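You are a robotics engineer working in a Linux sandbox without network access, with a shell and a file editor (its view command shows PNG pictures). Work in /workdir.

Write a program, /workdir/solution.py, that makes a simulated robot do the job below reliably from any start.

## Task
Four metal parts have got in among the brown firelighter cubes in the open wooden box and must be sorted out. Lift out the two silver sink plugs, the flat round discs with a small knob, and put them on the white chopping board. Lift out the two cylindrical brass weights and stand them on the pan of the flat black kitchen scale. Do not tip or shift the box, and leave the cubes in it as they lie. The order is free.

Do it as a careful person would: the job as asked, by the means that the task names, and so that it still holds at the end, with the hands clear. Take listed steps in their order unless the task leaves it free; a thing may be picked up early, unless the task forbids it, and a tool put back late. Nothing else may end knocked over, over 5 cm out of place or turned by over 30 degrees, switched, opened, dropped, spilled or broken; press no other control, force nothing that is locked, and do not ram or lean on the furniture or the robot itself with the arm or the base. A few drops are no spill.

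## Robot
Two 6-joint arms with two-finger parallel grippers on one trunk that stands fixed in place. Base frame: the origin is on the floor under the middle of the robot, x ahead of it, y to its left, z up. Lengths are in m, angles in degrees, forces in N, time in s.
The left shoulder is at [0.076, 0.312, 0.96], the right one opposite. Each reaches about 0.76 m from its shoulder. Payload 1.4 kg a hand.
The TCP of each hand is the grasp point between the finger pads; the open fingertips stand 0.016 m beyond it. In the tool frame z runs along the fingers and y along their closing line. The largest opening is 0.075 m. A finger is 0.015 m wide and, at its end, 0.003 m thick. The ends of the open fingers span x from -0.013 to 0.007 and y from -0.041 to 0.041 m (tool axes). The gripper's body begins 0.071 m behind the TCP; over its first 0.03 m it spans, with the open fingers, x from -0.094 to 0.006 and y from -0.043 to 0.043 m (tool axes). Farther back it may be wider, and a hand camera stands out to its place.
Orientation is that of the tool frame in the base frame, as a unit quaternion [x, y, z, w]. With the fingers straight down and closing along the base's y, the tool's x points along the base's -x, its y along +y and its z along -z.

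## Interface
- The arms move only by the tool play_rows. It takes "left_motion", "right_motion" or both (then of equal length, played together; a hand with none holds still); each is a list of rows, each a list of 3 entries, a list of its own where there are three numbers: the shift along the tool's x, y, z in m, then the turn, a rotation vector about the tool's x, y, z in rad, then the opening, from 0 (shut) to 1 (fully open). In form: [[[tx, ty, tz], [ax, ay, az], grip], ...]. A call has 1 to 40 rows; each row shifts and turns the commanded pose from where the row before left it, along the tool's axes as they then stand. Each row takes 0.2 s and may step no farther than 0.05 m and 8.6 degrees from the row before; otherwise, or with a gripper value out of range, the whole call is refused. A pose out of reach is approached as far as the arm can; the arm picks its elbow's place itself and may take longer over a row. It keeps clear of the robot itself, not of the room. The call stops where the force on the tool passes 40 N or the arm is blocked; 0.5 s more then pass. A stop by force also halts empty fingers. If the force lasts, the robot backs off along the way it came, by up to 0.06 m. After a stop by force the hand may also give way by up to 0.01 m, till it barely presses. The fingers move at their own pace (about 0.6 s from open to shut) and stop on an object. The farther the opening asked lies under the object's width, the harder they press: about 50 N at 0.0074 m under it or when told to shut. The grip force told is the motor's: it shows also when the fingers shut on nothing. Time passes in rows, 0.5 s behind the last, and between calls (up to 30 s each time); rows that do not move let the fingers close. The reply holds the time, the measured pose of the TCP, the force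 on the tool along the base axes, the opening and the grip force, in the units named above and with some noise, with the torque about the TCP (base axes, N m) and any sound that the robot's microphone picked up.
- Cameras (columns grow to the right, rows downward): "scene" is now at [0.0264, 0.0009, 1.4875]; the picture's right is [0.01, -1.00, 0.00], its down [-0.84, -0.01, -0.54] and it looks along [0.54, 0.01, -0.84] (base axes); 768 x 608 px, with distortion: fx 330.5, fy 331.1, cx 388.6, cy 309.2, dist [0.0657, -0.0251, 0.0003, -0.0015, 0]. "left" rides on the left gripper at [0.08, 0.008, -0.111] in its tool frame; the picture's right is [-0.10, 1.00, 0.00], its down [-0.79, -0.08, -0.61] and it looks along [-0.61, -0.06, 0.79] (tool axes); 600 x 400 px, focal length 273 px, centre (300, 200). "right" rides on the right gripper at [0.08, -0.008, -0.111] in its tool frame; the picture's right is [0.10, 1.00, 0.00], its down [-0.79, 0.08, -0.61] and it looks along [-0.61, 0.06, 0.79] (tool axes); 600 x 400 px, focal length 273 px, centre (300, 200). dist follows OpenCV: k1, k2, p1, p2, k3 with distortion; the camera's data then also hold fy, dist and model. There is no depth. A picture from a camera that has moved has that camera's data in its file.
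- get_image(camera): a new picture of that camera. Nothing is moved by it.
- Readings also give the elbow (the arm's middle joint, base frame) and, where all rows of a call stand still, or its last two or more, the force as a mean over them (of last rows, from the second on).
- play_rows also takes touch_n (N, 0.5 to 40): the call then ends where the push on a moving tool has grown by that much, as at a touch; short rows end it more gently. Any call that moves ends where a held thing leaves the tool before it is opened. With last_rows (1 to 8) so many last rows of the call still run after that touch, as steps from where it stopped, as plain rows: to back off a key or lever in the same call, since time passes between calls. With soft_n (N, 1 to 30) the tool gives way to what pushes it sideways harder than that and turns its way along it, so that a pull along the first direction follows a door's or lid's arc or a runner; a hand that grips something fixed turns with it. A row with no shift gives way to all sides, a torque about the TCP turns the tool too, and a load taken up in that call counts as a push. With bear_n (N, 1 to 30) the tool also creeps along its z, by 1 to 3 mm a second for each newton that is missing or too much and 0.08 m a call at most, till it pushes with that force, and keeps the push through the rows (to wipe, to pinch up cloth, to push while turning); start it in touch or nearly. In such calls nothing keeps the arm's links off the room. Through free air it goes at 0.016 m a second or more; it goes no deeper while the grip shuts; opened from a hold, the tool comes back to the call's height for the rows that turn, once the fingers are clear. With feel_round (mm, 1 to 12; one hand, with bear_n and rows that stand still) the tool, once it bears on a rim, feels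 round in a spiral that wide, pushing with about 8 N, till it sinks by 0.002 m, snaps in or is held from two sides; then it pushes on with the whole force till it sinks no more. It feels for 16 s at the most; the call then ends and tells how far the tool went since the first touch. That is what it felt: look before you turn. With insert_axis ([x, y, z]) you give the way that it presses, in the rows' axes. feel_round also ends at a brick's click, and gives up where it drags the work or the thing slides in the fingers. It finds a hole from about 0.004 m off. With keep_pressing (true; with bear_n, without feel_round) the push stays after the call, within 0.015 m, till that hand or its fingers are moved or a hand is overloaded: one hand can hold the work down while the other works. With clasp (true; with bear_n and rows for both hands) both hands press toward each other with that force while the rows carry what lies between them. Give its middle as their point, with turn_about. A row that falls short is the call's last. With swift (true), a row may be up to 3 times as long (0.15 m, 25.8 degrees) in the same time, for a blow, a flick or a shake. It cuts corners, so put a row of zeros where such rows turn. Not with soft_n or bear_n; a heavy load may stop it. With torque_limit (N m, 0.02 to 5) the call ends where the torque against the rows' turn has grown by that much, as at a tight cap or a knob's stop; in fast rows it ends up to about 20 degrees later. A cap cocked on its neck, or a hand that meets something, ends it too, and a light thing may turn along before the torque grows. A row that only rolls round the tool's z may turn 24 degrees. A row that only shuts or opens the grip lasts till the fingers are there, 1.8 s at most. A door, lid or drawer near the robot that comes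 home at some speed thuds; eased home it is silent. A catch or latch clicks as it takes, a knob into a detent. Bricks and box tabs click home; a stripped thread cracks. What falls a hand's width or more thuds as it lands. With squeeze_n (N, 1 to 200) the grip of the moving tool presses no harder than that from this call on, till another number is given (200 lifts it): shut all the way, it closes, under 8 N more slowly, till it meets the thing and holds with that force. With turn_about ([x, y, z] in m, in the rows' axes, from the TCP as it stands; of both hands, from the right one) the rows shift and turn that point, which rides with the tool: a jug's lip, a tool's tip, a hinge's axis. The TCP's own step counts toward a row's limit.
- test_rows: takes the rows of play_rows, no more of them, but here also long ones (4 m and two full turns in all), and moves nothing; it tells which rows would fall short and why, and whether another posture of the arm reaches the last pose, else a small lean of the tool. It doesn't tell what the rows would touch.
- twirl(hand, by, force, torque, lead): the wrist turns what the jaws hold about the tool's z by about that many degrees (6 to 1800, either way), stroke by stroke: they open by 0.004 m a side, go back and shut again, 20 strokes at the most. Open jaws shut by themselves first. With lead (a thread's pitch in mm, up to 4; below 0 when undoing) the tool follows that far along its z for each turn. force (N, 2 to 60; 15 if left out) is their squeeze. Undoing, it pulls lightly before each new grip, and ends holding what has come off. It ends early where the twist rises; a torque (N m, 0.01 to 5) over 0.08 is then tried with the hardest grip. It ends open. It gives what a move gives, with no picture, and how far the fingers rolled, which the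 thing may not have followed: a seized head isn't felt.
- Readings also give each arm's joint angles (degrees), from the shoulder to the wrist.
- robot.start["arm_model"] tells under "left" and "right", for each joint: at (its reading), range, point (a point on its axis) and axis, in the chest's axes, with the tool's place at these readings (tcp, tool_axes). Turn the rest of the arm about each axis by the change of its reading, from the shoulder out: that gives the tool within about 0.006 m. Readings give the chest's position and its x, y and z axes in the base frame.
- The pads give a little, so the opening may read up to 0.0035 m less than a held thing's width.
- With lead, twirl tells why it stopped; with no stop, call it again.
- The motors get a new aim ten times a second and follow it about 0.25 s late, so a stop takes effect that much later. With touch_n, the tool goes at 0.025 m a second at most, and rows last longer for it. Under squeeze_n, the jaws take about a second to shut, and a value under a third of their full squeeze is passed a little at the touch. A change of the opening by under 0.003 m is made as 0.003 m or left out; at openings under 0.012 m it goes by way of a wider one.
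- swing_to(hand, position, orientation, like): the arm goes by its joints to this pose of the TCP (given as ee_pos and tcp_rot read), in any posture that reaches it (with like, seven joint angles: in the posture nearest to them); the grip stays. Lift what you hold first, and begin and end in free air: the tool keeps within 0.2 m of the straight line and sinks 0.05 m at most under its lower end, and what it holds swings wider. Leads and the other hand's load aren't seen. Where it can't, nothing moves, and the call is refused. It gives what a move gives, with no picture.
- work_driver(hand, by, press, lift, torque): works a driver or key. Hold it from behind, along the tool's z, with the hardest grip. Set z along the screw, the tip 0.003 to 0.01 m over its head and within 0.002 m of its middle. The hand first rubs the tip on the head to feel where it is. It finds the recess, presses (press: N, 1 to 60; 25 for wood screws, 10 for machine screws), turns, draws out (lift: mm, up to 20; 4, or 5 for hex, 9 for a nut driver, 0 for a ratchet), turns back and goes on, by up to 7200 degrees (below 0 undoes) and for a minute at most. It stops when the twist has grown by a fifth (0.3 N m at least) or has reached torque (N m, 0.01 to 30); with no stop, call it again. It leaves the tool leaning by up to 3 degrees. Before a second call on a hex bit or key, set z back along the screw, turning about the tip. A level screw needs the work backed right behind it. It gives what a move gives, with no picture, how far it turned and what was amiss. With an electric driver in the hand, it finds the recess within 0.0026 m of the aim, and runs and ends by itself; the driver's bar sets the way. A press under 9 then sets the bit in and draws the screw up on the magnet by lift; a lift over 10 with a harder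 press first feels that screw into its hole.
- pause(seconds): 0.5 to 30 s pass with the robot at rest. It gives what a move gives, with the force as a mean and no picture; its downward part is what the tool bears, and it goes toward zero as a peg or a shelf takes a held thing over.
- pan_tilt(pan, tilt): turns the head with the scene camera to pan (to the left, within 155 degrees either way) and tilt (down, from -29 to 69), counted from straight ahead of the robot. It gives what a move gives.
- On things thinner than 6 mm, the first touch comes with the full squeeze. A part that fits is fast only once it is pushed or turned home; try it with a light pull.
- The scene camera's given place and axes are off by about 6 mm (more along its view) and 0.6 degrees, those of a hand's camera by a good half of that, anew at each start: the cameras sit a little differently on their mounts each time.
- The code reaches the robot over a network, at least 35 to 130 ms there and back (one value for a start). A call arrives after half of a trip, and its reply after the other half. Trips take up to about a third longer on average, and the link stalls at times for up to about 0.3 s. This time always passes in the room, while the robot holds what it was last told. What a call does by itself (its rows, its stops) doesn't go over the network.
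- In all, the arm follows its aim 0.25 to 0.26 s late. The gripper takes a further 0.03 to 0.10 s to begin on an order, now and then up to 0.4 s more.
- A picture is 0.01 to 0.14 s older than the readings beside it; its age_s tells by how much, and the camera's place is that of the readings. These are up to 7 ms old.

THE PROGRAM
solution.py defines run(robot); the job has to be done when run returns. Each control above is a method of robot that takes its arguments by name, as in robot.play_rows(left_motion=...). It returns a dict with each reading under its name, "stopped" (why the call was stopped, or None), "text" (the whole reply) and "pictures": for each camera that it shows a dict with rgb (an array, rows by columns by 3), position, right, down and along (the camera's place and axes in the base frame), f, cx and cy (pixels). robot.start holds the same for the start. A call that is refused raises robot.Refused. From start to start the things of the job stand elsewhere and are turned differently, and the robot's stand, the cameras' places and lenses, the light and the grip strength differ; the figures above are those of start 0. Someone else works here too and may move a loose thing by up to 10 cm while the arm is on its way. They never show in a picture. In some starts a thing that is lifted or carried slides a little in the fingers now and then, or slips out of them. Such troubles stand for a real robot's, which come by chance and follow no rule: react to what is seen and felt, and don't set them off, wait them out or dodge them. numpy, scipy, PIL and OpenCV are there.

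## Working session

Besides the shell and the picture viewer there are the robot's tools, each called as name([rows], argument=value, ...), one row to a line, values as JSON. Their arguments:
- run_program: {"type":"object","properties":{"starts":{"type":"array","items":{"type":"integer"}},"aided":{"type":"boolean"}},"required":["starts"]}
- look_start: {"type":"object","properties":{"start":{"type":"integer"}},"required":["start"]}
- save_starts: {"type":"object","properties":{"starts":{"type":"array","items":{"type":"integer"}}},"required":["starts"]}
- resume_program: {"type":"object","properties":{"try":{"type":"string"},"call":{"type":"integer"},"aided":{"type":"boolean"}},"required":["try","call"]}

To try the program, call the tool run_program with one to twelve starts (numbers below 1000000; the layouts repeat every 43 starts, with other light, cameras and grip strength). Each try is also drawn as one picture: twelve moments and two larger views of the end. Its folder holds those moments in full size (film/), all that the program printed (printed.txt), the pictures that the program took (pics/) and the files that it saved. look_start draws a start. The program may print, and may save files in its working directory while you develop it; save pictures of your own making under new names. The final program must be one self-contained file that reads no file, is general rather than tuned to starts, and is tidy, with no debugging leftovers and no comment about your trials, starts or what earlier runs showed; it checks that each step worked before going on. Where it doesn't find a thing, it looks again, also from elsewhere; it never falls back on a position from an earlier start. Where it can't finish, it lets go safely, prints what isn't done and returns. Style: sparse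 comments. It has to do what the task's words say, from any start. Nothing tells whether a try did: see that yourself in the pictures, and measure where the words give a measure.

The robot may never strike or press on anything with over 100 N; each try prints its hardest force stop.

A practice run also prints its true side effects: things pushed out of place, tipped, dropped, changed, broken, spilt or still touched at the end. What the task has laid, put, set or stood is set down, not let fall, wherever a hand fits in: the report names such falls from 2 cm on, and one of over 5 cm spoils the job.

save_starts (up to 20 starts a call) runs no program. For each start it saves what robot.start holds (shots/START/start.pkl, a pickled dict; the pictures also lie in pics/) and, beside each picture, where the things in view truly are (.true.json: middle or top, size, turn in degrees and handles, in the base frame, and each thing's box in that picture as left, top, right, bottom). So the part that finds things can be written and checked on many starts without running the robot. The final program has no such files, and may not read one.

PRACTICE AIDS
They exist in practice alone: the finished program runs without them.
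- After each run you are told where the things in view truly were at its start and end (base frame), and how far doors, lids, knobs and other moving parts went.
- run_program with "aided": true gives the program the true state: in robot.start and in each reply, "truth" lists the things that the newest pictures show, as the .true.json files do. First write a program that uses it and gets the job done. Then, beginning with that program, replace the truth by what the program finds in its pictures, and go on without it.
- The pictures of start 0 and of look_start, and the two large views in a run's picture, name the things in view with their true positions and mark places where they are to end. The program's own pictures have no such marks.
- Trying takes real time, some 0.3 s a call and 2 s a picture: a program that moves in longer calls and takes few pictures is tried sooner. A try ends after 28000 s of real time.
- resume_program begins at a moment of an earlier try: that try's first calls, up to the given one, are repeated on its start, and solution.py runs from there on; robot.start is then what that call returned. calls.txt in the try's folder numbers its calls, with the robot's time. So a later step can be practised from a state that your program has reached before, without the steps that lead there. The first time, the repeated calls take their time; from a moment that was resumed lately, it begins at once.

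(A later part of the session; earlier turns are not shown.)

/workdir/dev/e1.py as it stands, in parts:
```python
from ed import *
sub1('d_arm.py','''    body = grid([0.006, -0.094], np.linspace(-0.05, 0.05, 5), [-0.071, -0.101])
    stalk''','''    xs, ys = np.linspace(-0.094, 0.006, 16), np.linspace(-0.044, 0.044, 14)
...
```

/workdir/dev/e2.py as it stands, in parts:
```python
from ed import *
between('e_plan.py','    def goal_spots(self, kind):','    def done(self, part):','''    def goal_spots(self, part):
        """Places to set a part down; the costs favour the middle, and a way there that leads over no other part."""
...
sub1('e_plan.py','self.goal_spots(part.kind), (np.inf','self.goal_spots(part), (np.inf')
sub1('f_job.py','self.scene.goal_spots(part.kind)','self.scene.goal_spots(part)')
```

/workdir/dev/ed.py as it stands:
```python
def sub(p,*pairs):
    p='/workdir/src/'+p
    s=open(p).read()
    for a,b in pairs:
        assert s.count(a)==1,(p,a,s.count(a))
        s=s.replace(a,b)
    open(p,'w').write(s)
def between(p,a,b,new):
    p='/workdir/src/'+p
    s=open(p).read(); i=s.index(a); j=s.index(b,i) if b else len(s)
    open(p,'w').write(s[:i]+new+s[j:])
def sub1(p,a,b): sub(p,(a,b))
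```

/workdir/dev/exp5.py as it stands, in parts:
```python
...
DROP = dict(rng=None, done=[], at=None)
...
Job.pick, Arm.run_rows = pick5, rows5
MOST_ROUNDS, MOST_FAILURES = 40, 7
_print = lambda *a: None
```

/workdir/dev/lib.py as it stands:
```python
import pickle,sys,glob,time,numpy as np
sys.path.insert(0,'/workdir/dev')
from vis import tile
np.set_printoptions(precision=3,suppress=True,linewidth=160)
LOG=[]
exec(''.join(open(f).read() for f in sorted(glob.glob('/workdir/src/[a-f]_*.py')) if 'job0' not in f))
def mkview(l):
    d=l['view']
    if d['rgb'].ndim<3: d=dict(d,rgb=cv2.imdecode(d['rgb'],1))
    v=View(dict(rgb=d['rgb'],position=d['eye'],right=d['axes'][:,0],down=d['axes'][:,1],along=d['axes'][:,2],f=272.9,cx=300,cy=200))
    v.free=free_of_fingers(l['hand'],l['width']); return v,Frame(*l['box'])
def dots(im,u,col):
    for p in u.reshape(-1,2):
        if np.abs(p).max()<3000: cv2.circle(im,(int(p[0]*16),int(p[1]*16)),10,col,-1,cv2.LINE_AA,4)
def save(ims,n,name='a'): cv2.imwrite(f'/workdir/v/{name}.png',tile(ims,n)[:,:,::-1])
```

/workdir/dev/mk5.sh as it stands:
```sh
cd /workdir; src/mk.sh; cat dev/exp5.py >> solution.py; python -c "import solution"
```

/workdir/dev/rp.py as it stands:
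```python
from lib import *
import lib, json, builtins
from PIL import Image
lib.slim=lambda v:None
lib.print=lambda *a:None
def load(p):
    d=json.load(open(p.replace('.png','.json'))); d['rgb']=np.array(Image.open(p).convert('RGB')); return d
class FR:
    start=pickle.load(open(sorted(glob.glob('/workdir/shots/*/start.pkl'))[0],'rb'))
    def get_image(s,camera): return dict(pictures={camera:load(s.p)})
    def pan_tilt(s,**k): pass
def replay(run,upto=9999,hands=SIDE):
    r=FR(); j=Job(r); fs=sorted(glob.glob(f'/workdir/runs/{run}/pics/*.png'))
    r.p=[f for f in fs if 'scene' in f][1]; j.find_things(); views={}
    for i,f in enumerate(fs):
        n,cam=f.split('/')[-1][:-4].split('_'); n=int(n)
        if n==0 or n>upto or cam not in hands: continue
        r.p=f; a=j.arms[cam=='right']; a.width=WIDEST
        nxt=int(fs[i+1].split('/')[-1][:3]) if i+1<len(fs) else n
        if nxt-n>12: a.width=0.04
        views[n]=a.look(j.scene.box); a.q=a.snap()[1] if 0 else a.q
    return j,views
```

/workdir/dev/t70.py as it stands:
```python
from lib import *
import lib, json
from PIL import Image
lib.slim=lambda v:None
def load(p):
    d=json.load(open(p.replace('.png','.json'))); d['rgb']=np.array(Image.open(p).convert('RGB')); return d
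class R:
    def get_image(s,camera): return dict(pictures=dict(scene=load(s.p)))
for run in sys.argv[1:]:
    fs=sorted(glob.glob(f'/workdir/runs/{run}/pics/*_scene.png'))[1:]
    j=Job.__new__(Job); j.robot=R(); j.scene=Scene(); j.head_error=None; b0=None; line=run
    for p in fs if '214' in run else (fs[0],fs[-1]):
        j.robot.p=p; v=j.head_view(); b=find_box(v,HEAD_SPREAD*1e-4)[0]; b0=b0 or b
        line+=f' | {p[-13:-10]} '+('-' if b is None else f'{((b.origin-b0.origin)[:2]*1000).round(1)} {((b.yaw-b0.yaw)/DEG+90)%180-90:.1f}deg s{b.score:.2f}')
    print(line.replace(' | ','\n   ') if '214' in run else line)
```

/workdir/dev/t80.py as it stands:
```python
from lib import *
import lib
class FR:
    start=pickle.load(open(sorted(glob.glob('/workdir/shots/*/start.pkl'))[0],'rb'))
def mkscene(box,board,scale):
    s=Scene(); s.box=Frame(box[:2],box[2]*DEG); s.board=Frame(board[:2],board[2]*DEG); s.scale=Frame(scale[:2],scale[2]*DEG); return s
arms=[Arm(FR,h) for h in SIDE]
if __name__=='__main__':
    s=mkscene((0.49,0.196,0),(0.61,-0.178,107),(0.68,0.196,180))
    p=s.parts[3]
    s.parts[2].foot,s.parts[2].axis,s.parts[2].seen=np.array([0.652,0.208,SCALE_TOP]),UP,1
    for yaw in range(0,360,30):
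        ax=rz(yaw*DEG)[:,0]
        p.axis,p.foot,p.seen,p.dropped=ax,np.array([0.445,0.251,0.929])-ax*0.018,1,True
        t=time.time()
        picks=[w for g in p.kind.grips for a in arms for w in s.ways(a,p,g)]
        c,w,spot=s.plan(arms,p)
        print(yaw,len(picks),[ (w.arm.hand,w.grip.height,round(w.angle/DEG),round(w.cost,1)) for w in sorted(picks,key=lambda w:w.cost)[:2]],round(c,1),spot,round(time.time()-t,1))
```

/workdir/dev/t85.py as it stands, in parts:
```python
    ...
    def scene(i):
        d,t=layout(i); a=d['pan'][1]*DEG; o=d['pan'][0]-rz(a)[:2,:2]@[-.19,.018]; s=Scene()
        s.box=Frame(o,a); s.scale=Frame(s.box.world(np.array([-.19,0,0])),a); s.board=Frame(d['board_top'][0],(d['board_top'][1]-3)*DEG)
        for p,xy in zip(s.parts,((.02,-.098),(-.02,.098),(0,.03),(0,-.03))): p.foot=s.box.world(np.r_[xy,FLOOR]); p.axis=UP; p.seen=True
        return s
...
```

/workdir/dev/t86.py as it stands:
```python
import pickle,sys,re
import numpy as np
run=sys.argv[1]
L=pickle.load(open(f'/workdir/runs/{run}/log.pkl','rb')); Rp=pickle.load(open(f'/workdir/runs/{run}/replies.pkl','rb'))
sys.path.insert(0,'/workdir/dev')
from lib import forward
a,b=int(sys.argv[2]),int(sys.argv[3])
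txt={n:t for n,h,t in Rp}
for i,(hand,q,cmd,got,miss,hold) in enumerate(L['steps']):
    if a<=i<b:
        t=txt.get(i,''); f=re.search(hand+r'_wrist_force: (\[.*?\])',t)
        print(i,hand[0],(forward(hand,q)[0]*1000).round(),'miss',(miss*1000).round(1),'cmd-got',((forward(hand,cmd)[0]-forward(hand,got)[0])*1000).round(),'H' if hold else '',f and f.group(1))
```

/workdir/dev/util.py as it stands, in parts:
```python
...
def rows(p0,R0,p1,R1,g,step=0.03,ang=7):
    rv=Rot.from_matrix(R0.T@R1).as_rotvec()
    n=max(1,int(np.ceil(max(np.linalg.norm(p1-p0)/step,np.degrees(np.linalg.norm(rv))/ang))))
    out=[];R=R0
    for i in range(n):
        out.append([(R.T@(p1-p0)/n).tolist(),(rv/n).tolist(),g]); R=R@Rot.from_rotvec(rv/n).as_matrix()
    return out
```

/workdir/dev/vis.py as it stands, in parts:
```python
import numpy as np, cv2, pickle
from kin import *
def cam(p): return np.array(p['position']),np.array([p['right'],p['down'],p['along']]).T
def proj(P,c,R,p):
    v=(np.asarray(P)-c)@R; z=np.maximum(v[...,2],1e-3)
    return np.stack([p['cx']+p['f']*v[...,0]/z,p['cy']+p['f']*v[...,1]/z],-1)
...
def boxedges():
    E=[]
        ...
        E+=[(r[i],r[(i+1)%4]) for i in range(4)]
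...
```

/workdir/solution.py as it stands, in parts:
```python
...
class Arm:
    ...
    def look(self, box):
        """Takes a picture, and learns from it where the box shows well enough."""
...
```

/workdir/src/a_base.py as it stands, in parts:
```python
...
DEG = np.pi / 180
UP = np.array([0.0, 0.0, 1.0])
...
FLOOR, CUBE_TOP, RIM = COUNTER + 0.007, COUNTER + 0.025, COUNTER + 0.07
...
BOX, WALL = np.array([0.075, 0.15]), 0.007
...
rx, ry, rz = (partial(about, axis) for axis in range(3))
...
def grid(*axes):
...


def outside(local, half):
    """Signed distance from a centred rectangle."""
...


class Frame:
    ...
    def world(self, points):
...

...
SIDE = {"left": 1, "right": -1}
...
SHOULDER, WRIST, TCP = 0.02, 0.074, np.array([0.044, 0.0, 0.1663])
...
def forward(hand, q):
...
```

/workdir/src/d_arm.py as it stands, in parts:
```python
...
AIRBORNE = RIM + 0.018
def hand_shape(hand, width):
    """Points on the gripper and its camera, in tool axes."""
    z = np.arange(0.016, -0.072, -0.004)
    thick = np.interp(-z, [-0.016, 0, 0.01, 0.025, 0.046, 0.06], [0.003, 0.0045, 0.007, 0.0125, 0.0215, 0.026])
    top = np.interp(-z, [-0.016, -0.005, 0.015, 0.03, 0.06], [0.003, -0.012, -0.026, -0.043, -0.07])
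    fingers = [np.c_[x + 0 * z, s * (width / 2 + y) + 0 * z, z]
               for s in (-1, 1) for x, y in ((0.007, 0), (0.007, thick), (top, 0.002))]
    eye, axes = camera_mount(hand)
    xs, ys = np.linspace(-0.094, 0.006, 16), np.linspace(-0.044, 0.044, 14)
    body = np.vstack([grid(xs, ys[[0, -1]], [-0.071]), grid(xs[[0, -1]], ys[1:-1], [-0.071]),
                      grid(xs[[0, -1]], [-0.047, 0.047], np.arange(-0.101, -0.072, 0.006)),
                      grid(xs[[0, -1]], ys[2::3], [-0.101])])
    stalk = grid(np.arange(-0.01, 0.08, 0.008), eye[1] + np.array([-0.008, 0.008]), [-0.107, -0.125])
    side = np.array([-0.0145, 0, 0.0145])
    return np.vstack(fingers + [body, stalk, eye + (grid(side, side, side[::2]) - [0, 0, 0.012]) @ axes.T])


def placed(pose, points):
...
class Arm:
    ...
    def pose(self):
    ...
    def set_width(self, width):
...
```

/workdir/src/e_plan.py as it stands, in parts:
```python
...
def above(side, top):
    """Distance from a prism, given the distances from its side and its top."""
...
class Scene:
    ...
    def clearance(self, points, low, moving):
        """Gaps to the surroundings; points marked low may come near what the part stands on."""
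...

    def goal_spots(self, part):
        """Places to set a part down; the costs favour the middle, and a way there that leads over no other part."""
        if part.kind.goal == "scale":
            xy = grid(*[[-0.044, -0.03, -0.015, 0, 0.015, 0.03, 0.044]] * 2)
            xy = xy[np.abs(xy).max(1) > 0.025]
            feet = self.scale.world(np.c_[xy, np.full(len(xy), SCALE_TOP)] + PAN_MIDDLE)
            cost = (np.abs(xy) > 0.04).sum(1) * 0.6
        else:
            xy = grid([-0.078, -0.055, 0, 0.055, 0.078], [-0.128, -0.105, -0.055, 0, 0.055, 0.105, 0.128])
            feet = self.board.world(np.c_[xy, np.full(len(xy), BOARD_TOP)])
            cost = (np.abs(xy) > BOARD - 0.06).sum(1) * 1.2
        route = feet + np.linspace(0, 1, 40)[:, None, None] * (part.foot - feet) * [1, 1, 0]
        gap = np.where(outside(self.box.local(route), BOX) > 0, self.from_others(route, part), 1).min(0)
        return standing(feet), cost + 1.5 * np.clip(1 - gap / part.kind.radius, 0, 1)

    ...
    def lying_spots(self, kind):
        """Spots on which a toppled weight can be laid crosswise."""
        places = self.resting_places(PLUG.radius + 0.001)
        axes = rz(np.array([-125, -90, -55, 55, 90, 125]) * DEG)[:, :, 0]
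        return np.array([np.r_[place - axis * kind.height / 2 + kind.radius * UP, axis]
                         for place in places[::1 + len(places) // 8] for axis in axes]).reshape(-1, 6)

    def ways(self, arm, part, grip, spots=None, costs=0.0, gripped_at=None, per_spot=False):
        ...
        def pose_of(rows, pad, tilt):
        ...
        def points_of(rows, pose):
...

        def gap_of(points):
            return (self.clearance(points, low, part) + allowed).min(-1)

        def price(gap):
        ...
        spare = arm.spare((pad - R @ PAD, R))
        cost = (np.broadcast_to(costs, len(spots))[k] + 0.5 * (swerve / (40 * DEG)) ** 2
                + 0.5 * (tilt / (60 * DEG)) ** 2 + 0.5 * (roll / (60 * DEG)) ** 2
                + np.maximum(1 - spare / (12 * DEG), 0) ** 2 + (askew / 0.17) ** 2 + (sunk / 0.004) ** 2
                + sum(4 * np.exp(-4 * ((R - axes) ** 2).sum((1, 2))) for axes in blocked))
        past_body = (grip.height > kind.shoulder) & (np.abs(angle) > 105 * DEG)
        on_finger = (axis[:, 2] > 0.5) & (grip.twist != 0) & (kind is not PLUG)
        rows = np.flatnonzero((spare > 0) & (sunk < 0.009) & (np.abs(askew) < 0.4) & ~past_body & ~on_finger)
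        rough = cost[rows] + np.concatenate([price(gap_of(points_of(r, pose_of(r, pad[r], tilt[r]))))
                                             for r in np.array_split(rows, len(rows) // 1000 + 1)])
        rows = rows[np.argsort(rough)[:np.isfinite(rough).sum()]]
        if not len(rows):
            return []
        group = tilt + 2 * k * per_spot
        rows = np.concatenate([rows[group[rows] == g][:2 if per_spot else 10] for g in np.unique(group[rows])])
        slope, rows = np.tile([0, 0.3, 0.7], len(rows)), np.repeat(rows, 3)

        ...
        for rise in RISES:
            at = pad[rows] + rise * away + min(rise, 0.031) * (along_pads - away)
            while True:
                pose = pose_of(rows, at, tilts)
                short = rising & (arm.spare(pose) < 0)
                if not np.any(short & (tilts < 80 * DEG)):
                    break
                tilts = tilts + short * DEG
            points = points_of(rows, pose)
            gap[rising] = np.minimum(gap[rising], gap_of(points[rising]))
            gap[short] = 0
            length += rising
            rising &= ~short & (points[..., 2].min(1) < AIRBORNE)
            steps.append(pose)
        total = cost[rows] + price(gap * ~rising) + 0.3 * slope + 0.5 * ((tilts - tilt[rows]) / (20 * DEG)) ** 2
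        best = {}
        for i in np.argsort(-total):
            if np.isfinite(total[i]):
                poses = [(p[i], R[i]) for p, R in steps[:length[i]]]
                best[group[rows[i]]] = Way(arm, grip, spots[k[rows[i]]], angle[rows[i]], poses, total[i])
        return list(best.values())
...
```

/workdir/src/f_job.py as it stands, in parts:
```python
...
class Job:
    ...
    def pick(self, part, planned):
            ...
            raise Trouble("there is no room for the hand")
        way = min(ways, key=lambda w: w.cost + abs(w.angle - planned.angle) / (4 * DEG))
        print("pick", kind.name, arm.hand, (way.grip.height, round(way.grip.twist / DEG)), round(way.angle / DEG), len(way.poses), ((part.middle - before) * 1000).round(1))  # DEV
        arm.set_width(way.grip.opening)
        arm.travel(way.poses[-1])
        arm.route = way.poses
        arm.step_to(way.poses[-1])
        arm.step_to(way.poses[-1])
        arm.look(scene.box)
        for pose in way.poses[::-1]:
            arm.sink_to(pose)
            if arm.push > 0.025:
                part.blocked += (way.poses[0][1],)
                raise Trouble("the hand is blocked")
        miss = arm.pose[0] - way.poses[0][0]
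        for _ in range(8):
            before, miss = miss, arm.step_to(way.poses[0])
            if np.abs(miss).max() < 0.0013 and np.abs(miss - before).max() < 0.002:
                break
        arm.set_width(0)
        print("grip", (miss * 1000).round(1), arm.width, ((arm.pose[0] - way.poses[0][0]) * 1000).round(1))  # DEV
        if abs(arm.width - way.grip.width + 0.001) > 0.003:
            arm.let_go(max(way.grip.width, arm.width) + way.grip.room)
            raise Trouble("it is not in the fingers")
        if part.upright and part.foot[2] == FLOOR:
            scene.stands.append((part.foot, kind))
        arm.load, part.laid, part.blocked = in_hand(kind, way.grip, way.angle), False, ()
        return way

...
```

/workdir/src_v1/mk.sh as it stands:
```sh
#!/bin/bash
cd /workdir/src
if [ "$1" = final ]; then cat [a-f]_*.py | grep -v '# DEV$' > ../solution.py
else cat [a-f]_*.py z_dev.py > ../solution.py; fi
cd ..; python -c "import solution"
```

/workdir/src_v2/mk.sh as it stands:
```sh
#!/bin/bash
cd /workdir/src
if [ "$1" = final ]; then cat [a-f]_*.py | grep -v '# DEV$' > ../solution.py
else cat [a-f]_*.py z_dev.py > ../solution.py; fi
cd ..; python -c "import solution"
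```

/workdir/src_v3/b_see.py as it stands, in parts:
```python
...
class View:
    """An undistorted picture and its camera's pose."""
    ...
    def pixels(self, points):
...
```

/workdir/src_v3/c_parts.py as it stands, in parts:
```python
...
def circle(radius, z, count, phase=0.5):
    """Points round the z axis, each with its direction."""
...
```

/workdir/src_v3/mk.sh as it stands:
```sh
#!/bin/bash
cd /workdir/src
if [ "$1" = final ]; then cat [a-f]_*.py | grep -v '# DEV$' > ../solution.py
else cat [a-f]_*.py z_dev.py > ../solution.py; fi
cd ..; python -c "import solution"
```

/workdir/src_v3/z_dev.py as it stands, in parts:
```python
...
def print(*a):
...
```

```bash
cd /workdir; python3 dev/t86.py 049_start228 54 95; cd dev; sed -i "s/for p in fs if '214' in run else (fs\[0\],fs\[-1\])/for p in fs if len(sys.argv)==2 else (fs[0],fs[-1])/; s/if '214' in run else line/if len(sys.argv)==2 else line/" t70.py; python3 t70.py 049_start228 | grep -v ^box; ls ../runs/049_start228/film; python3 - <<'E'
from lib import *
L=pickle.load(open('/workdir/runs/049_start228/log.pkl','rb'))
for i in (54,60,66,70,80,86,87,88):
    h,q,*_=L['steps'][i]; p,R=forward(h,q); print(i,(q/DEG).round(),p,'z',R[:,2],'x',R[:,0])
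E
```

```text
54 l [ 594.  -73. 1031.] miss [-5.9 -1.6 13.9] cmd-got [ 6.  2. -5.]  [-4.3, 1.2, 0.2]
55 l [ 594.  -73. 1031.] miss [-1.3 -1.6  8.2] cmd-got [ 5.  3. -7.]  [-14.5, 5.1, -3.6]
56 l [ 594.  -73. 1031.] miss [-0.4  0.2  1. ] cmd-got [ 5.  2. -5.]  [2.3, -1.1, 1.6]
57 l [ 594.  -73. 1019.] miss [-0.2  0.  -2.6] cmd-got [ 5.  2. -2.]  [-13.0, 4.6, -3.4]
58 l [ 594.  -73. 1007.] miss [1.3 0.  4.1] cmd-got [ 4.  2. -7.]  [6.4, -3.3, 2.2]
59 l [594. -73. 995.] miss [ 0.3 -0.5 -1.7] cmd-got [ 4.  2. -4.]  [3.5, -1.9, 2.3]
60 l [594. -73. 983.] miss [0.8 0.  1.7] cmd-got [ 3.  2. -6.]  [1.3, -0.2, 1.5]
61 l [594. -73. 971.] miss [ 0.5 -0.1  2.2] cmd-got [ 3.  2. -8.]  [7.3, -3.5, 1.8]
62 l [594. -73. 959.] miss [-0.3 -0.8  4.6] cmd-got [  3.   3. -11.]  [0.8, -1.3, 2.3]
63 l [601. -77. 953.] miss [-1.9  0.4 -4.9] cmd-got [ 5.  2. -5.]  [-8.8, 3.8, -0.5]
64 l [607. -80. 948.] miss [-0.4  1.7 -0.4] cmd-got [ 4.  1. -6.]  [-14.4, 6.9, -0.5]
65 l [611. -82. 944.] miss [-0.   0.   0.3] cmd-got [ 4.  2. -7.]  [-8.8, 5.0, -0.4]
66 l [614. -84. 942.] miss [0.7 0.  1.7] cmd-got [ 3.  2. -9.]  [-8.2, 3.8, -0.1]
67 l [616. -85. 940.] miss [-0.5  0.4  3.4] cmd-got [  4.   2. -11.]  [-8.3, 3.8, 0.6]
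68 l [616. -85. 940.] miss [-0.7  0.1  3.3] cmd-got [  4.   2. -13.]  [-6.3, 3.7, 0.9]
69 l [616. -85. 940.] miss [-0.4 -0.1  3.1] cmd-got [  4.   2. -15.]  [-8.7, 4.1, 2.5]
70 l [616. -85. 940.] miss [0.2 0.  3. ] cmd-got [  4.   2. -17.]  [-5.1, 2.7, 1.6]
71 l [616. -85. 940.] miss [ 2.3 -1.2  3. ] cmd-got [  1.   3. -19.]  [-0.6, 0.6, 2.0]
72 l [616. -85. 940.] miss [ 2.9 -1.9  3.1] cmd-got [ -1.   4. -20.]  [9.1, -3.5, 3.6]
73 l [616. -85. 940.] miss [ 3.4 -1.4  3.2] cmd-got [ -3.   5. -22.]  [6.0, -2.9, 2.5]
74 l [616. -85. 940.] miss [ 1.8 -2.5  2.7] cmd-got [ -4.   7. -24.]  [0.0, 0.0, 1.1]
75 l [616. -85. 940.] miss [ 2.1 -2.   2.7] cmd-got [ -5.   8. -25.]  [0.9, -0.8, 1.3]
76 l [614. -84. 942.] miss [ 2.2 -1.2 -1.7] cmd-got [ -7.   8. -22.] H [7.8, -4.1, 1.8]
77 l [611. -82. 944.] miss [-0.7 -0.8 -4.2] cmd-got [ -5.   9. -19.] H [3.1, -1.0, 1.6]
78 l [607. -80. 948.] miss [-1.7  1.6 -6.9] cmd-got [ -4.   7. -13.] H [13.6, -6.4, 0.1]
79 l [601. -77. 953.] miss [ -2.1   1.4 -10.9] cmd-got [-2.  6. -5.] H [11.8, -6.0, 1.2]
80 l [594. -73. 959.] miss [ -4.2   3.2 -15.4] cmd-got [2. 3. 5.] H [12.7, -5.6, 0.9]
81 l [594. -73. 971.] miss [ -7.    4.8 -22.7] cmd-got [ 7. -0. 22.] H [-2.0, 0.9, -2.8]
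82 l [594. -73. 983.] miss [-2.5  1.7 -9.7] cmd-got [ 6.  1. 23.] H [-0.1, 0.5, -4.1]
83 l [594. -73. 995.] miss [-0.1  1.3 -4.8] cmd-got [ 4.  0. 24.] H [1.6, -1.8, -5.3]
84 l [ 594.  -73. 1007.] miss [ 0.3  1.  -1.5] cmd-got [ 3. -0. 23.] H [10.0, -5.1, 0.4]
85 l [ 594.  -73. 1019.] miss [0.2 0.5 1. ] cmd-got [ 3.  0. 22.] H [-0.9, 0.2, -4.4]
86 l [ 594.  -73. 1031.] miss [-0.8  0.6  4.5] cmd-got [ 3. -0. 17.] H [-5.5, 2.7, -4.1]
87 l [ 594.  -73. 1031.] miss [-0.9  0.4  7.8] cmd-got [ 4. -0. 11.] H [-7.1, 3.0, -3.2]
88 l [ 647.  151. 1046.] miss [-2.3 -4.6 -1. ] cmd-got [ 3.  5. 19.] H [7.0, -2.1, 1.9]
89 l [ 647.  151. 1046.] miss [-2.4 -4.5 -0.9] cmd-got [ 3.  4. 18.] H [5.9, -2.1, 0.8]
90 l [ 647.  151. 1046.] miss [-2.7 -2.1  0.4] cmd-got [ 4.  5. 18.] H [8.0, -1.6, 1.3]
91 l [ 647.  151. 1034.] miss [-1.5  1.3  1.5] cmd-got [ 5.  3. 16.] H [-1.3, -0.8, -2.4]
92 l [ 647.  151. 1022.] miss [-0.2  0.9  0.8] cmd-got [ 5.  2. 16.] H [7.7, -1.7, 1.4]
93 l [ 647.  151. 1010.] miss [0.1 1.  0.8] cmd-got [ 5.  1. 16.] H [6.1, -2.7, 2.3]
94 l [647. 151. 998.] miss [0.2 0.9 2.1] cmd-got [ 6.  1. 14.] H [8.0, -2.8, 1.1]
049_start228
   452 [0. 0.] 0.0deg s1.00
   453 [0.1 0. ] -0.0deg s1.00
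   471 [-0.   0.1] -0.1deg s0.89
   514 -
   542 [ 0.1 -0. ] -0.0deg s1.00
   550 [0. 0.] 0.0deg s1.00
   601 [-4.7  5. ] -1.1deg s0.94
   604 [-4.7  4.9] -1.1deg s0.93
   630 [-4.6  5. ] -1.1deg s1.00
   639 [-4.7  5. ] -1.1deg s0.94
00_0s.png
01_62s.png
02_95s.png
03_119s.png
04_194s.png
05_282s.png
06_409s.png
07_568s.png
08_690s.png
09_783s.png
10_830s.png
11_873s.png
54 [25. 53. 42. 33. 66. 87.] [ 0.594 -0.073  1.031] z [ 0.482 -0.673 -0.561] x [-0.711 -0.675  0.197]
60 [25. 52. 55. 22. 66. 87.] [ 0.594 -0.073  0.983] z [ 0.482 -0.673 -0.561] x [-0.711 -0.675  0.197]
66 [26. 61. 47. 20. 67. 87.] [ 0.614 -0.084  0.942] z [ 0.482 -0.673 -0.562] x [-0.711 -0.675  0.197]
70 [26. 62. 46. 21. 67. 87.] [ 0.616 -0.085  0.94 ] z [ 0.482 -0.673 -0.562] x [-0.711 -0.675  0.197]
80 [25. 52. 59. 17. 66. 87.] [ 0.594 -0.073  0.959] z [ 0.482 -0.673 -0.561] x [-0.711 -0.675  0.197]
86 [25. 53. 42. 33. 66. 87.] [ 0.594 -0.073  1.031] z [ 0.482 -0.673 -0.561] x [-0.711 -0.675  0.197]
87 [25. 53. 42. 33. 66. 87.] [ 0.594 -0.073  1.031] z [ 0.482 -0.673 -0.561] x [-0.711 -0.675  0.197]
88 [14. 39. 53. 33. 89. -2.] [0.647 0.151 1.046] z [ 0.796 -0.215 -0.567] x [-0.541  0.169 -0.824]
```

```bash
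cd /workdir/dev; cat > t87.py <<'E'
from rp import *
L=pickle.load(open('/workdir/runs/049_start228/log.pkl','rb'))
ims=[]
for pic,i in ((514,29),(601,89)):
    v=View(load(f'/workdir/runs/049_start228/pics/{pic}_scene.png'))
    h,_,_,q,*_=L['steps'][i]; p,R=forward(h,q); w=p-R@TCP
    S=5; c=v.pixels(w); o=(c-[70,65]).astype(int)
    im=cv2.resize((255*(v.rgb[o[1]:o[1]+150,o[0]:o[0]+160]/255)**0.5).astype(np.uint8),None,fx=S,fy=S,interpolation=cv2.INTER_CUBIC)
    P=lambda x:(v.pixels(x)-o+0.5)*S
    dots(im,P(placed((p,R),hand_shape(h,0.02))),(0,255,0))
    ring=circle(1,0,60)[:,:3]@v.axes.T
    dots(im,P(w+0.045*ring),(255,0,0))
    Rp=rz(-SIDE[h]*q[0])@ry(q[1]+q[2]+q[3]-np.pi/2)
    dots(im,P(w+np.linspace(-0.06,0.06,13)[:,None]*Rp[:,2]),(0,255,255))
    dots(im,P(w-np.linspace(0,0.074,13)[:,None]*Rp[:,0]),(255,255,0))
    ims.append(im)
save(ims,2)
E
python3 t87.py
```

```text
(no output)
```

View /workdir/v/a.png

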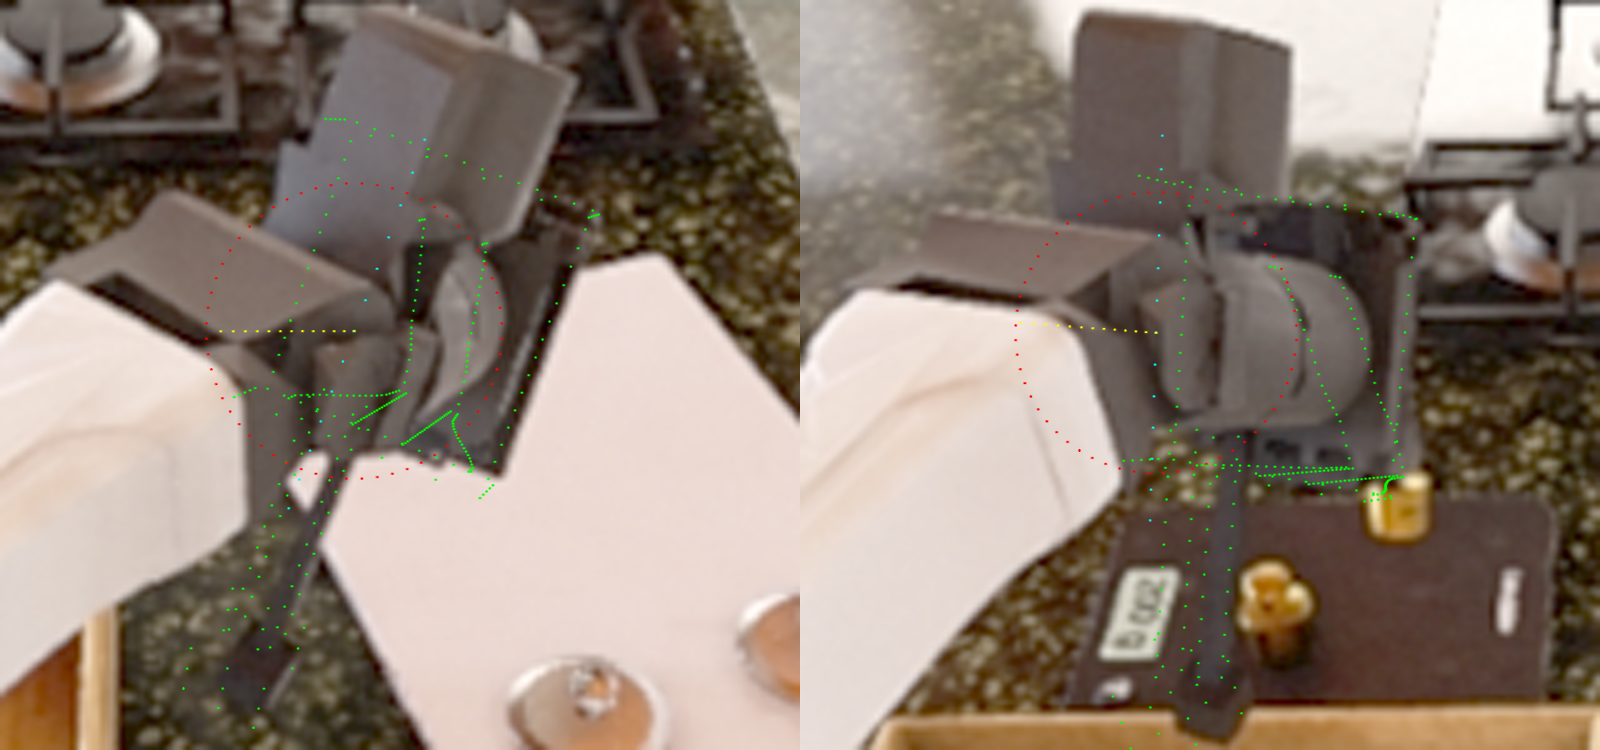

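```bash
cd /workdir/dev; cat > e3.py <<'E'
from ed import *
sub1('d_arm.py','''    xs, ys = np.linspace(-0.094, 0.006, 16), np.linspace(-0.044, 0.044, 14)
    body = np.vstack([grid(xs, ys[[0, -1]], [-0.071]), grid(xs[[0, -1]], ys[1:-1], [-0.071]),
                      grid(xs[[0, -1]], [-0.047, 0.047], np.arange(-0.101, -0.072, 0.006)),
                      grid(xs[[0, -1]], ys[2::3], [-0.101])])
''','''    body = grid([0.006, -0.094], np.linspace(-0.046, 0.046, 5), [-0.071, -0.101])
''')
sub1('e_plan.py','''    def goal_spots(self, part):''','''    def from_rim(self, pose):
        """Gap between the box's rim and the bulk of a hand: the gripper's body and the wrist behind it."""
        rim = grid(np.linspace(-1, 1, 18), np.linspace(-1, 1, 36))
        rim = rim[np.abs(rim).max(1) == 1] * (BOX - WALL / 2)
        rim = self.box.world(np.c_[rim, np.full(len(rim), RIM - 0.003)])
        v = (rim - pose[0][:, None]) @ pose[1] + TCP * [1, 0, 0]
        body = above(outside(v, (0.05, 0.044)), np.abs(v[..., 2] + 0.086) - 0.015)
        wrist = above(np.hypot(v[..., 0], v[..., 1]) - 0.038, np.abs(v[..., 2] + 0.15) - 0.05)
        return np.minimum(body, wrist).min(1) - WALL / 2

    def goal_spots(self, part):''')
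sub1('e_plan.py','''        def gap_of(points):
            return (self.clearance(points, low, part) + allowed).min(-1)
''','''        def gap_of(rows, pose):
            gap = self.clearance(points_of(rows, pose), low, part) + allowed
            return np.minimum(gap.min(-1), self.from_rim(pose))
''')
sub1('e_plan.py','price(gap_of(points_of(r, pose_of(r, pad[r], tilt[r]))))','price(gap_of(r, pose_of(r, pad[r], tilt[r])))')
sub1('e_plan.py','''            points = points_of(rows, pose)
            gap[rising] = np.minimum(gap[rising], gap_of(points[rising]))
''','''            gap[rising] = np.minimum(gap[rising], gap_of(rows[rising], (pose[0][rising], pose[1][rising])))
''')
sub1('e_plan.py','''            rising &= ~short & (points[..., 2].min(1) < AIRBORNE)''','''            rising &= ~short & (points_of(rows, pose)[..., 2].min(1) < AIRBORNE)''')
sub1('f_job.py','''            if np.abs(miss).max() < 0.0013 and np.abs(miss - before).max() < 0.002:
                break
        arm.set_width(0)
''','''            if arm.push > 0.017 or np.abs(miss).max() < 0.0013 and np.abs(miss - before).max() < 0.002:
                break
        arm.set_width(0)
        if arm.push > 0.01:
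            arm.lag = np.zeros(6)
''')
E
python3 e3.py; cat > t88.py <<'E'
from t80 import *
s=mkscene((0.49,0.196,0),(0.61,-0.178,107),(0.68,0.196,180))
L=pickle.load(open('/workdir/runs/049_start228/log.pkl','rb'))
for i in range(58,84):
    h,q,_,got,*_=L['steps'][i]
    print(i,[round(float(s.from_rim(tuple(a[None] for a in forward(h,x)))[0])*1000) for x in (q,got)],end='; ')
E
python3 t88.py; echo; python3 t80.py | cut -c1-3,85-; python3 - <<'E'
import pickle,glob,sys
sys.path.insert(0,'/workdir/dev')
from lib import *
P=[]
for f in sorted(glob.glob('/workdir/runs/0[23]*/log.pkl'))[-40:]:
    try: S=pickle.load(open(f,'rb'))['steps']
    except Exception: continue
    for a,b in zip(S,S[1:]):
        if not a[5] and b[5]: P.append(round((forward(a[0],a[3])[0][2]-forward(a[0],a[2])[0][2])*1000))
print(len(P),np.percentile(P,[0,5,25,50,75,90,95,99,100]))
E
```

```text
58 [30, 34]; 59 [21, 20]; 60 [11, 13]; 61 [1, 3]; 62 [-1, 2]; 63 [-1, -6]; 64 [-2, -4]; 65 [-2, -2]; 66 [-2, 0]; 67 [-2, 0]; 68 [-2, 0]; 69 [-2, -1]; 70 [-2, -1]; 71 [-2, 1]; 72 [-2, 0]; 73 [-2, 0]; 74 [-2, -1]; 75 [-2, -1]; 76 [-2, -3]; 77 [-2, -5]; 78 [-2, -7]; 79 [-1, -8]; 80 [-1, -11]; 81 [1, -7]; 82 [11, 4]; 83 [21, 17]; 
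0 320.9 None 14.1
30 0.8 None 13.5
60 33.0 None 14.1
90 
120
150))] 37.4 [ 0.53   0.001  0.922 -0.574 -0.819  0.   ] 13.0
180))] 31.0 [ 0.53   0.001  0.922 -0.574 -0.819  0.   ] 13.2
210))] 37.8 [ 0.53   0.001  0.922 -0.574 -0.819  0.   ] 13.1
240
270
300 32.3 None 14.4
33020.4 None 13.4
180 [-9.   -6.    0.    4.    6.   10.   13.15 18.05 23.  ]
```

```bash
cd /workdir/dev; cat > e4.py <<'E'
from ed import *
sub1('f_job.py','''        arm.look(scene.box)
        for pose in way.poses[::-1]:
''','''        arm.look(scene.box)
        free_lag = arm.lag
        for pose in way.poses[::-1]:
''')
sub1('f_job.py','''            arm.lag = np.zeros(6)
''','''            arm.lag = free_lag
''')
E
python3 e4.py; python3 t80.py | sed 's/\[(.*)\]//'; cd ..; src/mk.sh; cat dev/exp7.py >> solution.py; python -c "import solution"
```

```text
0 36  20.9 None 13.6
30 29  20.8 None 13.4
60 2  33.0 None 14.1
90 0 [] 49.6 [ 0.45   0.001  0.922  0.574 -0.819  0.   ] 13.8
120 0 [] 55.9 [ 0.45   0.001  0.922  0.574 -0.819  0.   ] 13.4
150 25  37.4 [ 0.53   0.001  0.922 -0.574 -0.819  0.   ] 12.4
180 27  31.0 [ 0.53   0.001  0.922 -0.574 -0.819  0.   ] 12.6
210 14  37.8 [ 0.53   0.001  0.922 -0.574 -0.819  0.   ] 13.2
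240 0 [] 33.8 [ 0.47   0.001  0.922 -0.574 -0.819  0.   ] 13.6
270 0 [] 27.5 [ 0.47   0.001  0.922 -0.574 -0.819  0.   ] 13.8
300 3  32.3 None 13.4
330 32  20.4 None 12.7
```

resume_program(try="048_start228", call=392, aided=true)

```text
start 228: the program ran to its end; ended at 825 s after 102 calls; force stops 0; side effects: weight100 tipped; picture: runs/050_start228/film.png
truly, at the start (base frame, m): plug middle [0.47, 0.294, 0.93], turned 90.0 degrees; chopping board top [0.61, -0.178, 0.919], turned 110.0 degrees; plug middle [0.51, 0.098, 0.93], turned 90.0 degrees; two hundred gram weight middle [0.49, 0.166, 0.94], turned 90.0 degrees; kitchen scale pan top [0.68, 0.178, 0.928], turned -180.0 degrees; hundred gram weight middle [0.49, 0.226, 0.935], turned 90.0 degrees; chopping board middle [0.61, -0.178, 0.914], turned 107.0 degrees; firelighter cube middle [0.535, 0.296, 0.926], turned 90.0 degrees; firelighter cube middle [0.445, 0.166, 0.926], turned 90.0 degrees; kindling box middle [0.49, 0.196, 0.945], turned -180.0 degrees; island chest top drawer middle [0.61, -0.116, 0.785], slid to 0.0 (shut 0.0, open 0.44); firelighter cube middle [0.535, 0.226, 0.926], turned 90.0 degrees; island chest second drawer middle [0.61, -0.116, 0.655], slid to 0.0 (shut 0.0, open 0.44); kitchen scale tare button middle [0.625, 0.282, 0.929], slid to -0.0 (shut 0.0, open 0.002)
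truly, at the end (base frame, m): plug middle [0.526, -0.258, 0.932], turned 6.0 degrees; chopping board top [0.61, -0.178, 0.919], turned 110.0 degrees; plug middle [0.492, -0.153, 0.932], turned 62.0 degrees; two hundred gram weight middle [0.652, 0.208, 0.951], turned 91.0 degrees; kitchen scale pan top [0.68, 0.178, 0.928], turned 180.0 degrees; hundred gram weight middle [0.445, 0.251, 0.929], turned 28.0 degrees; firelighter cube middle [0.535, 0.296, 0.926], turned 90.0 degrees; kindling box middle [0.49, 0.196, 0.945], turned 180.0 degrees; firelighter cube middle [0.535, 0.226, 0.926], turned 90.0 degrees; kitchen scale tare button middle [0.625, 0.282, 0.929], slid to -0.0 (shut 0.0, open 0.002)
truly, parts that move: island chest top drawer slides from 0 (shut) to 440 (open) mm: 0 at the start, 0 to 0 on the way, 0 at the end; island chest second drawer slides from 0 (shut) to 440 (open) mm: 0 at the start, 0 to 0 on the way, 0 at the end; kitchen scale tare button slides from 0 (shut) to 2 (open) mm: -0 at the start, -0 to -0 on the way, -0 at the end
Not done: a small weight is not on the scale.
```

```bash
cd /workdir/dev; cat > e5.py <<'E'
from ed import *
sub1('e_plan.py','''        axes = rz(np.array([-125, -90, -55, 55, 90, 125]) * DEG)[:, :, 0]
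        return np.array([np.r_[place - axis * kind.height / 2 + kind.radius * UP, axis]
                         for place in places[::1 + len(places) // 8] for axis in axes]).reshape(-1, 6)
''','''        kept = (places[:, 2] == FLOOR) | (np.arange(len(places)) % (1 + len(places) // 8) == 0)
        axes = rz(np.arange(-120, 121, 30) * DEG)[:, :, 0]
        return np.array([np.r_[place - axis * kind.height / 2 + kind.radius * UP, axis]
                         for place in places[kept] for axis in axes]).reshape(-1, 6)
''')
E
python3 e5.py; export OMP_NUM_THREADS=1 OPENBLAS_NUM_THREADS=1; (timeout 570 python3 t84.py w 2 60 > /tmp/w1.txt &  timeout 570 python3 t84.py w 3 60 > /tmp/w2.txt; wait); cat /tmp/w1.txt /tmp/w2.txt | grep -c .;  grep -h 'picks 0\|plan inf' /tmp/w1.txt /tmp/w2.txt; cat /tmp/w1.txt /tmp/w2.txt | grep -o 'plan [0-9]*.*' | sed 's/plan //; s/ relay/r/; s/  */\//' | sort -n | tr '\n' ' '
```

```text
47
w 22 box [0.64 0.11] large at [-0.042  0.02 ] gap 1 yaw 21 picks 0 0
w 26 box [0.53 0.03] small at [-0.051  0.003] gap 1 yaw -76 picks 1 best 17.5 tw -90 plan inf  7
inf/7 12/18 16/12 16/19 16/20 16/21 16/32 17/17 17/30 18/19 18/23 18/36 19/40 19/65 19/78 20/17 21/46 21r/31 21r/39 21r/8 22r/39 23/28 23r/26 23r/36 24/17 25/37 25r/17 26r/19 27r/17 27r/23 28r/16 28r/8 29/16 30r/11 30r/16 30r/17 31r/18 33r/18 33r/50 34r/14 34r/22 35r/16 35r/5 36r/13 38r/17 45r/30 
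```

```bash
cd /workdir; sed -i 's/^MOST_ROUNDS, MOST_FAILURES = 40, 7/MOST_ROUNDS, MOST_FAILURES = 44, 8/' dev/exp5.py; dev/mk5.sh
```

```text
bash: dev/mk5.sh: Permission denied
```

run_program(starts=[8,13,11,40], aided=true)

```text
start 8: the program ran to its end; ended at 473 s after 377 calls; force stops 0; side effects: none; picture: runs/051_start8/film.png
truly, at the start (base frame, m): plug middle [0.47, 0.248, 0.93], turned 90.0 degrees; chopping board top [0.708, -0.216, 0.919], turned -74.0 degrees; plug middle [0.51, 0.052, 0.93], turned 90.0 degrees; two hundred gram weight middle [0.49, 0.12, 0.94], turned 90.0 degrees; kitchen scale pan top [0.68, 0.132, 0.928], turned 180.0 degrees; hundred gram weight middle [0.49, 0.18, 0.935], turned 90.0 degrees; firelighter cube middle [0.445, 0.12, 0.926], turned 90.0 degrees; kindling box middle [0.49, 0.15, 0.945], turned -180.0 degrees; firelighter cube middle [0.535, 0.25, 0.926], turned 90.0 degrees; firelighter cube middle [0.535, 0.18, 0.926], turned 90.0 degrees; kitchen scale tare button middle [0.625, 0.236, 0.929], slid to -0.0 (shut 0.0, open 0.002); kitchen scale middle [0.68, 0.15, 0.919], turned 180.0 degrees
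truly, at the end (base frame, m): plug middle [0.697, -0.153, 0.932], turned 82.0 degrees; chopping board top [0.708, -0.216, 0.919], turned -74.0 degrees; plug middle [0.607, -0.232, 0.932], turned 108.0 degrees; two hundred gram weight middle [0.653, 0.098, 0.951], turned 70.0 degrees; kitchen scale pan top [0.68, 0.132, 0.928], turned -180.0 degrees; hundred gram weight middle [0.653, 0.16, 0.946], turned 75.0 degrees; firelighter cube middle [0.535, 0.25, 0.926], turned 90.0 degrees; kindling box middle [0.49, 0.15, 0.945], turned -180.0 degrees; firelighter cube middle [0.445, 0.12, 0.926], turned 90.0 degrees; firelighter cube middle [0.535, 0.18, 0.926], turned 90.0 degrees; kitchen scale tare button middle [0.625, 0.236, 0.929], slid to -0.0 (shut 0.0, open 0.002)
truly, parts that move: kitchen scale tare button slides from 0 (shut) to 2 (open) mm: -0 at the start, -0 to -0 on the way, -0 at the end; island chest top drawer slides from 0 (shut) to 440 (open) mm: 0 at the start, 0 to 0 on the way, 0 at the end

start 13: the program ran to its end; ended at 480 s after 382 calls; force stops 0; side effects: none; picture: runs/051_start13/film.png
truly, at the start (base frame, m): plug middle [0.47, 0.294, 0.93], turned 90.0 degrees; chopping board top [0.61, -0.178, 0.919], turned 110.0 degrees; plug middle [0.51, 0.098, 0.93], turned 90.0 degrees; two hundred gram weight middle [0.49, 0.166, 0.94], turned 90.0 degrees; kitchen scale pan top [0.68, 0.178, 0.928], turned 180.0 degrees; hundred gram weight middle [0.49, 0.226, 0.935], turned 90.0 degrees; chopping board middle [0.61, -0.178, 0.914], turned 107.0 degrees; firelighter cube middle [0.535, 0.296, 0.926], turned 90.0 degrees; kindling box middle [0.49, 0.196, 0.945], turned -180.0 degrees; island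 chest top drawer middle [0.61, -0.116, 0.785], slid to 0.0 (shut 0.0, open 0.44); firelighter cube middle [0.535, 0.226, 0.926], turned 90.0 degrees; island chest second drawer middle [0.61, -0.116, 0.655], slid to 0.0 (shut 0.0, open 0.44); kitchen scale tare button middle [0.625, 0.282, 0.929], slid to -0.0 (shut 0.0, open 0.002)
truly, at the end (base frame, m): plug middle [0.61, -0.176, 0.932], turned 20.0 degrees; chopping board top [0.61, -0.178, 0.919], turned 110.0 degrees; plug middle [0.495, -0.154, 0.932], turned 60.0 degrees; two hundred gram weight middle [0.654, 0.148, 0.951], turned 77.0 degrees; kitchen scale pan top [0.68, 0.178, 0.928], turned -180.0 degrees; hundred gram weight middle [0.653, 0.208, 0.946], turned 83.0 degrees; firelighter cube middle [0.535, 0.296, 0.926], turned 90.0 degrees; kindling box middle [0.49, 0.196, 0.945], turned -180.0 degrees; firelighter cube middle [0.445, 0.166, 0.926], turned 90.0 degrees; firelighter cube middle [0.535, 0.226, 0.926], turned 90.0 degrees; kitchen scale tare button middle [0.625, 0.282, 0.929], slid to -0.0 (shut 0.0, open 0.002)
truly, parts that move: island chest top drawer slides from 0 (shut) to 440 (open) mm: 0 at the start, 0 to 0 on the way, 0 at the end; island chest second drawer slides from 0 (shut) to 440 (open) mm: 0 at the start, 0 to 0 on the way, 0 at the end; kitchen scale tare button slides from 0 (shut) to 2 (open) mm: -0 at the start, -0 to -0 on the way, -0 at the end

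start 11: the program ran to its end; ended at 490 s after 378 calls; force stops 0; side effects: none; picture: runs/051_start11/film.png
truly, at the start (base frame, m): plug middle [0.456, 0.078, 0.93], turned 90.0 degrees; chopping board top [0.661, -0.335, 0.919], turned 90.0 degrees; plug middle [0.496, -0.118, 0.93], turned 90.0 degrees; two hundred gram weight middle [0.476, -0.05, 0.94], turned 90.0 degrees; kitchen scale pan top [0.666, -0.038, 0.928], turned -180.0 degrees; hundred gram weight middle [0.476, 0.01, 0.935], turned 90.0 degrees; firelighter cube middle [0.431, -0.05, 0.926], turned 90.0 degrees; firelighter cube middle [0.521, 0.08, 0.926], turned 90.0 degrees; kindling box middle [0.476, -0.02, 0.945], turned -180.0 degrees; chopping board middle [0.661, -0.335, 0.914], turned 87.0 degrees; firelighter cube middle [0.521, 0.01, 0.926], turned 90.0 degrees; kitchen scale tare button middle [0.611, 0.066, 0.929], slid to -0.0 (shut 0.0, open 0.002)
truly, at the end (base frame, m): plug middle [0.664, -0.276, 0.932], turned 89.0 degrees; chopping board top [0.661, -0.335, 0.919], turned 90.0 degrees; plug middle [0.562, -0.324, 0.932], turned 97.0 degrees; two hundred gram weight middle [0.638, 0.006, 0.951], turned 164.0 degrees; kitchen scale pan top [0.666, -0.038, 0.928], turned 180.0 degrees; hundred gram weight middle [0.643, -0.065, 0.946], turned 107.0 degrees; chopping board middle [0.661, -0.335, 0.914], turned 87.0 degrees; firelighter cube middle [0.431, -0.05, 0.926], turned 90.0 degrees
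truly, parts that move: kitchen scale tare button slides from 0 (shut) to 2 (open) mm: -0 at the start, -0 to -0 on the way, -0 at the end
The large weight has to be tried again: it is not in the fingers.

start 40: the program ran to its end; ended at 519 s after 391 calls; force stops 0; side effects: none; picture: runs/051_start40/film.png
truly, at the start (base frame, m): plug middle [0.412, 0.178, 0.93], turned 90.0 degrees; chopping board top [0.603, -0.261, 0.919], turned 88.0 degrees; plug middle [0.452, -0.018, 0.93], turned 90.0 degrees; two hundred gram weight middle [0.432, 0.05, 0.94], turned 90.0 degrees; kitchen scale pan top [0.622, 0.062, 0.928], turned 180.0 degrees; hundred gram weight middle [0.432, 0.11, 0.935], turned 90.0 degrees; firelighter cube middle [0.477, 0.18, 0.926], turned 90.0 degrees; kindling box middle [0.432, 0.08, 0.945], turned -180.0 degrees; firelighter cube middle [0.477, 0.11, 0.926], turned 90.0 degrees; firelighter cube middle [0.387, 0.05, 0.926], turned 90.0 degrees; kitchen scale tare button middle [0.567, 0.166, 0.929], slid to -0.0 (shut 0.0, open 0.002); chopping board middle [0.603, -0.261, 0.914], turned 85.0 degrees; kitchen scale middle [0.622, 0.08, 0.919], turned 180.0 degrees; island chest top drawer middle [0.66, -0.166, 0.785], slid to 0.0 (shut 0.0, open 0.44); island chest second drawer middle [0.66, -0.166, 0.655], slid to 0.0 (shut 0.0, open 0.44)
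truly, at the end (base frame, m): plug middle [0.603, -0.258, 0.932], turned 2.0 degrees; chopping board top [0.603, -0.261, 0.919], turned 88.0 degrees; plug middle [0.495, -0.306, 0.932], turned 103.0 degrees; two hundred gram weight middle [0.595, 0.029, 0.951], turned 89.0 degrees; kitchen scale pan top [0.622, 0.062, 0.928], turned -180.0 degrees; hundred gram weight middle [0.594, 0.091, 0.946], turned 88.0 degrees; firelighter cube middle [0.477, 0.18, 0.926], turned 90.0 degrees; chopping board middle [0.603, -0.261, 0.914], turned 85.0 degrees; firelighter cube middle [0.477, 0.11, 0.926], turned 90.0 degrees; kindling box middle [0.432, 0.08, 0.945], turned 180.0 degrees; kitchen scale tare button middle [0.567, 0.166, 0.929], slid to -0.0 (shut 0.0, open 0.002); firelighter cube middle [0.387, 0.05, 0.926], turned 90.0 degrees
truly, parts that move: kitchen scale tare button slides from 0 (shut) to 2 (open) mm: -0 at the start, -0 to -0 on the way, -0 at the end; island chest top drawer slides from 0 (shut) to 440 (open) mm: 0 at the start, 0 to 0 on the way, 0 at the end; island chest second drawer slides from 0 (shut) to 440 (open) mm: 0 at the start, 0 to 0 on the way, 0 at the end
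The plug has to be tried again: it is not in the fingers.
```

```bash
cd /workdir; bash dev/mk5.sh && grep -c "TEST DROP" solution.py
```

```text
1
```

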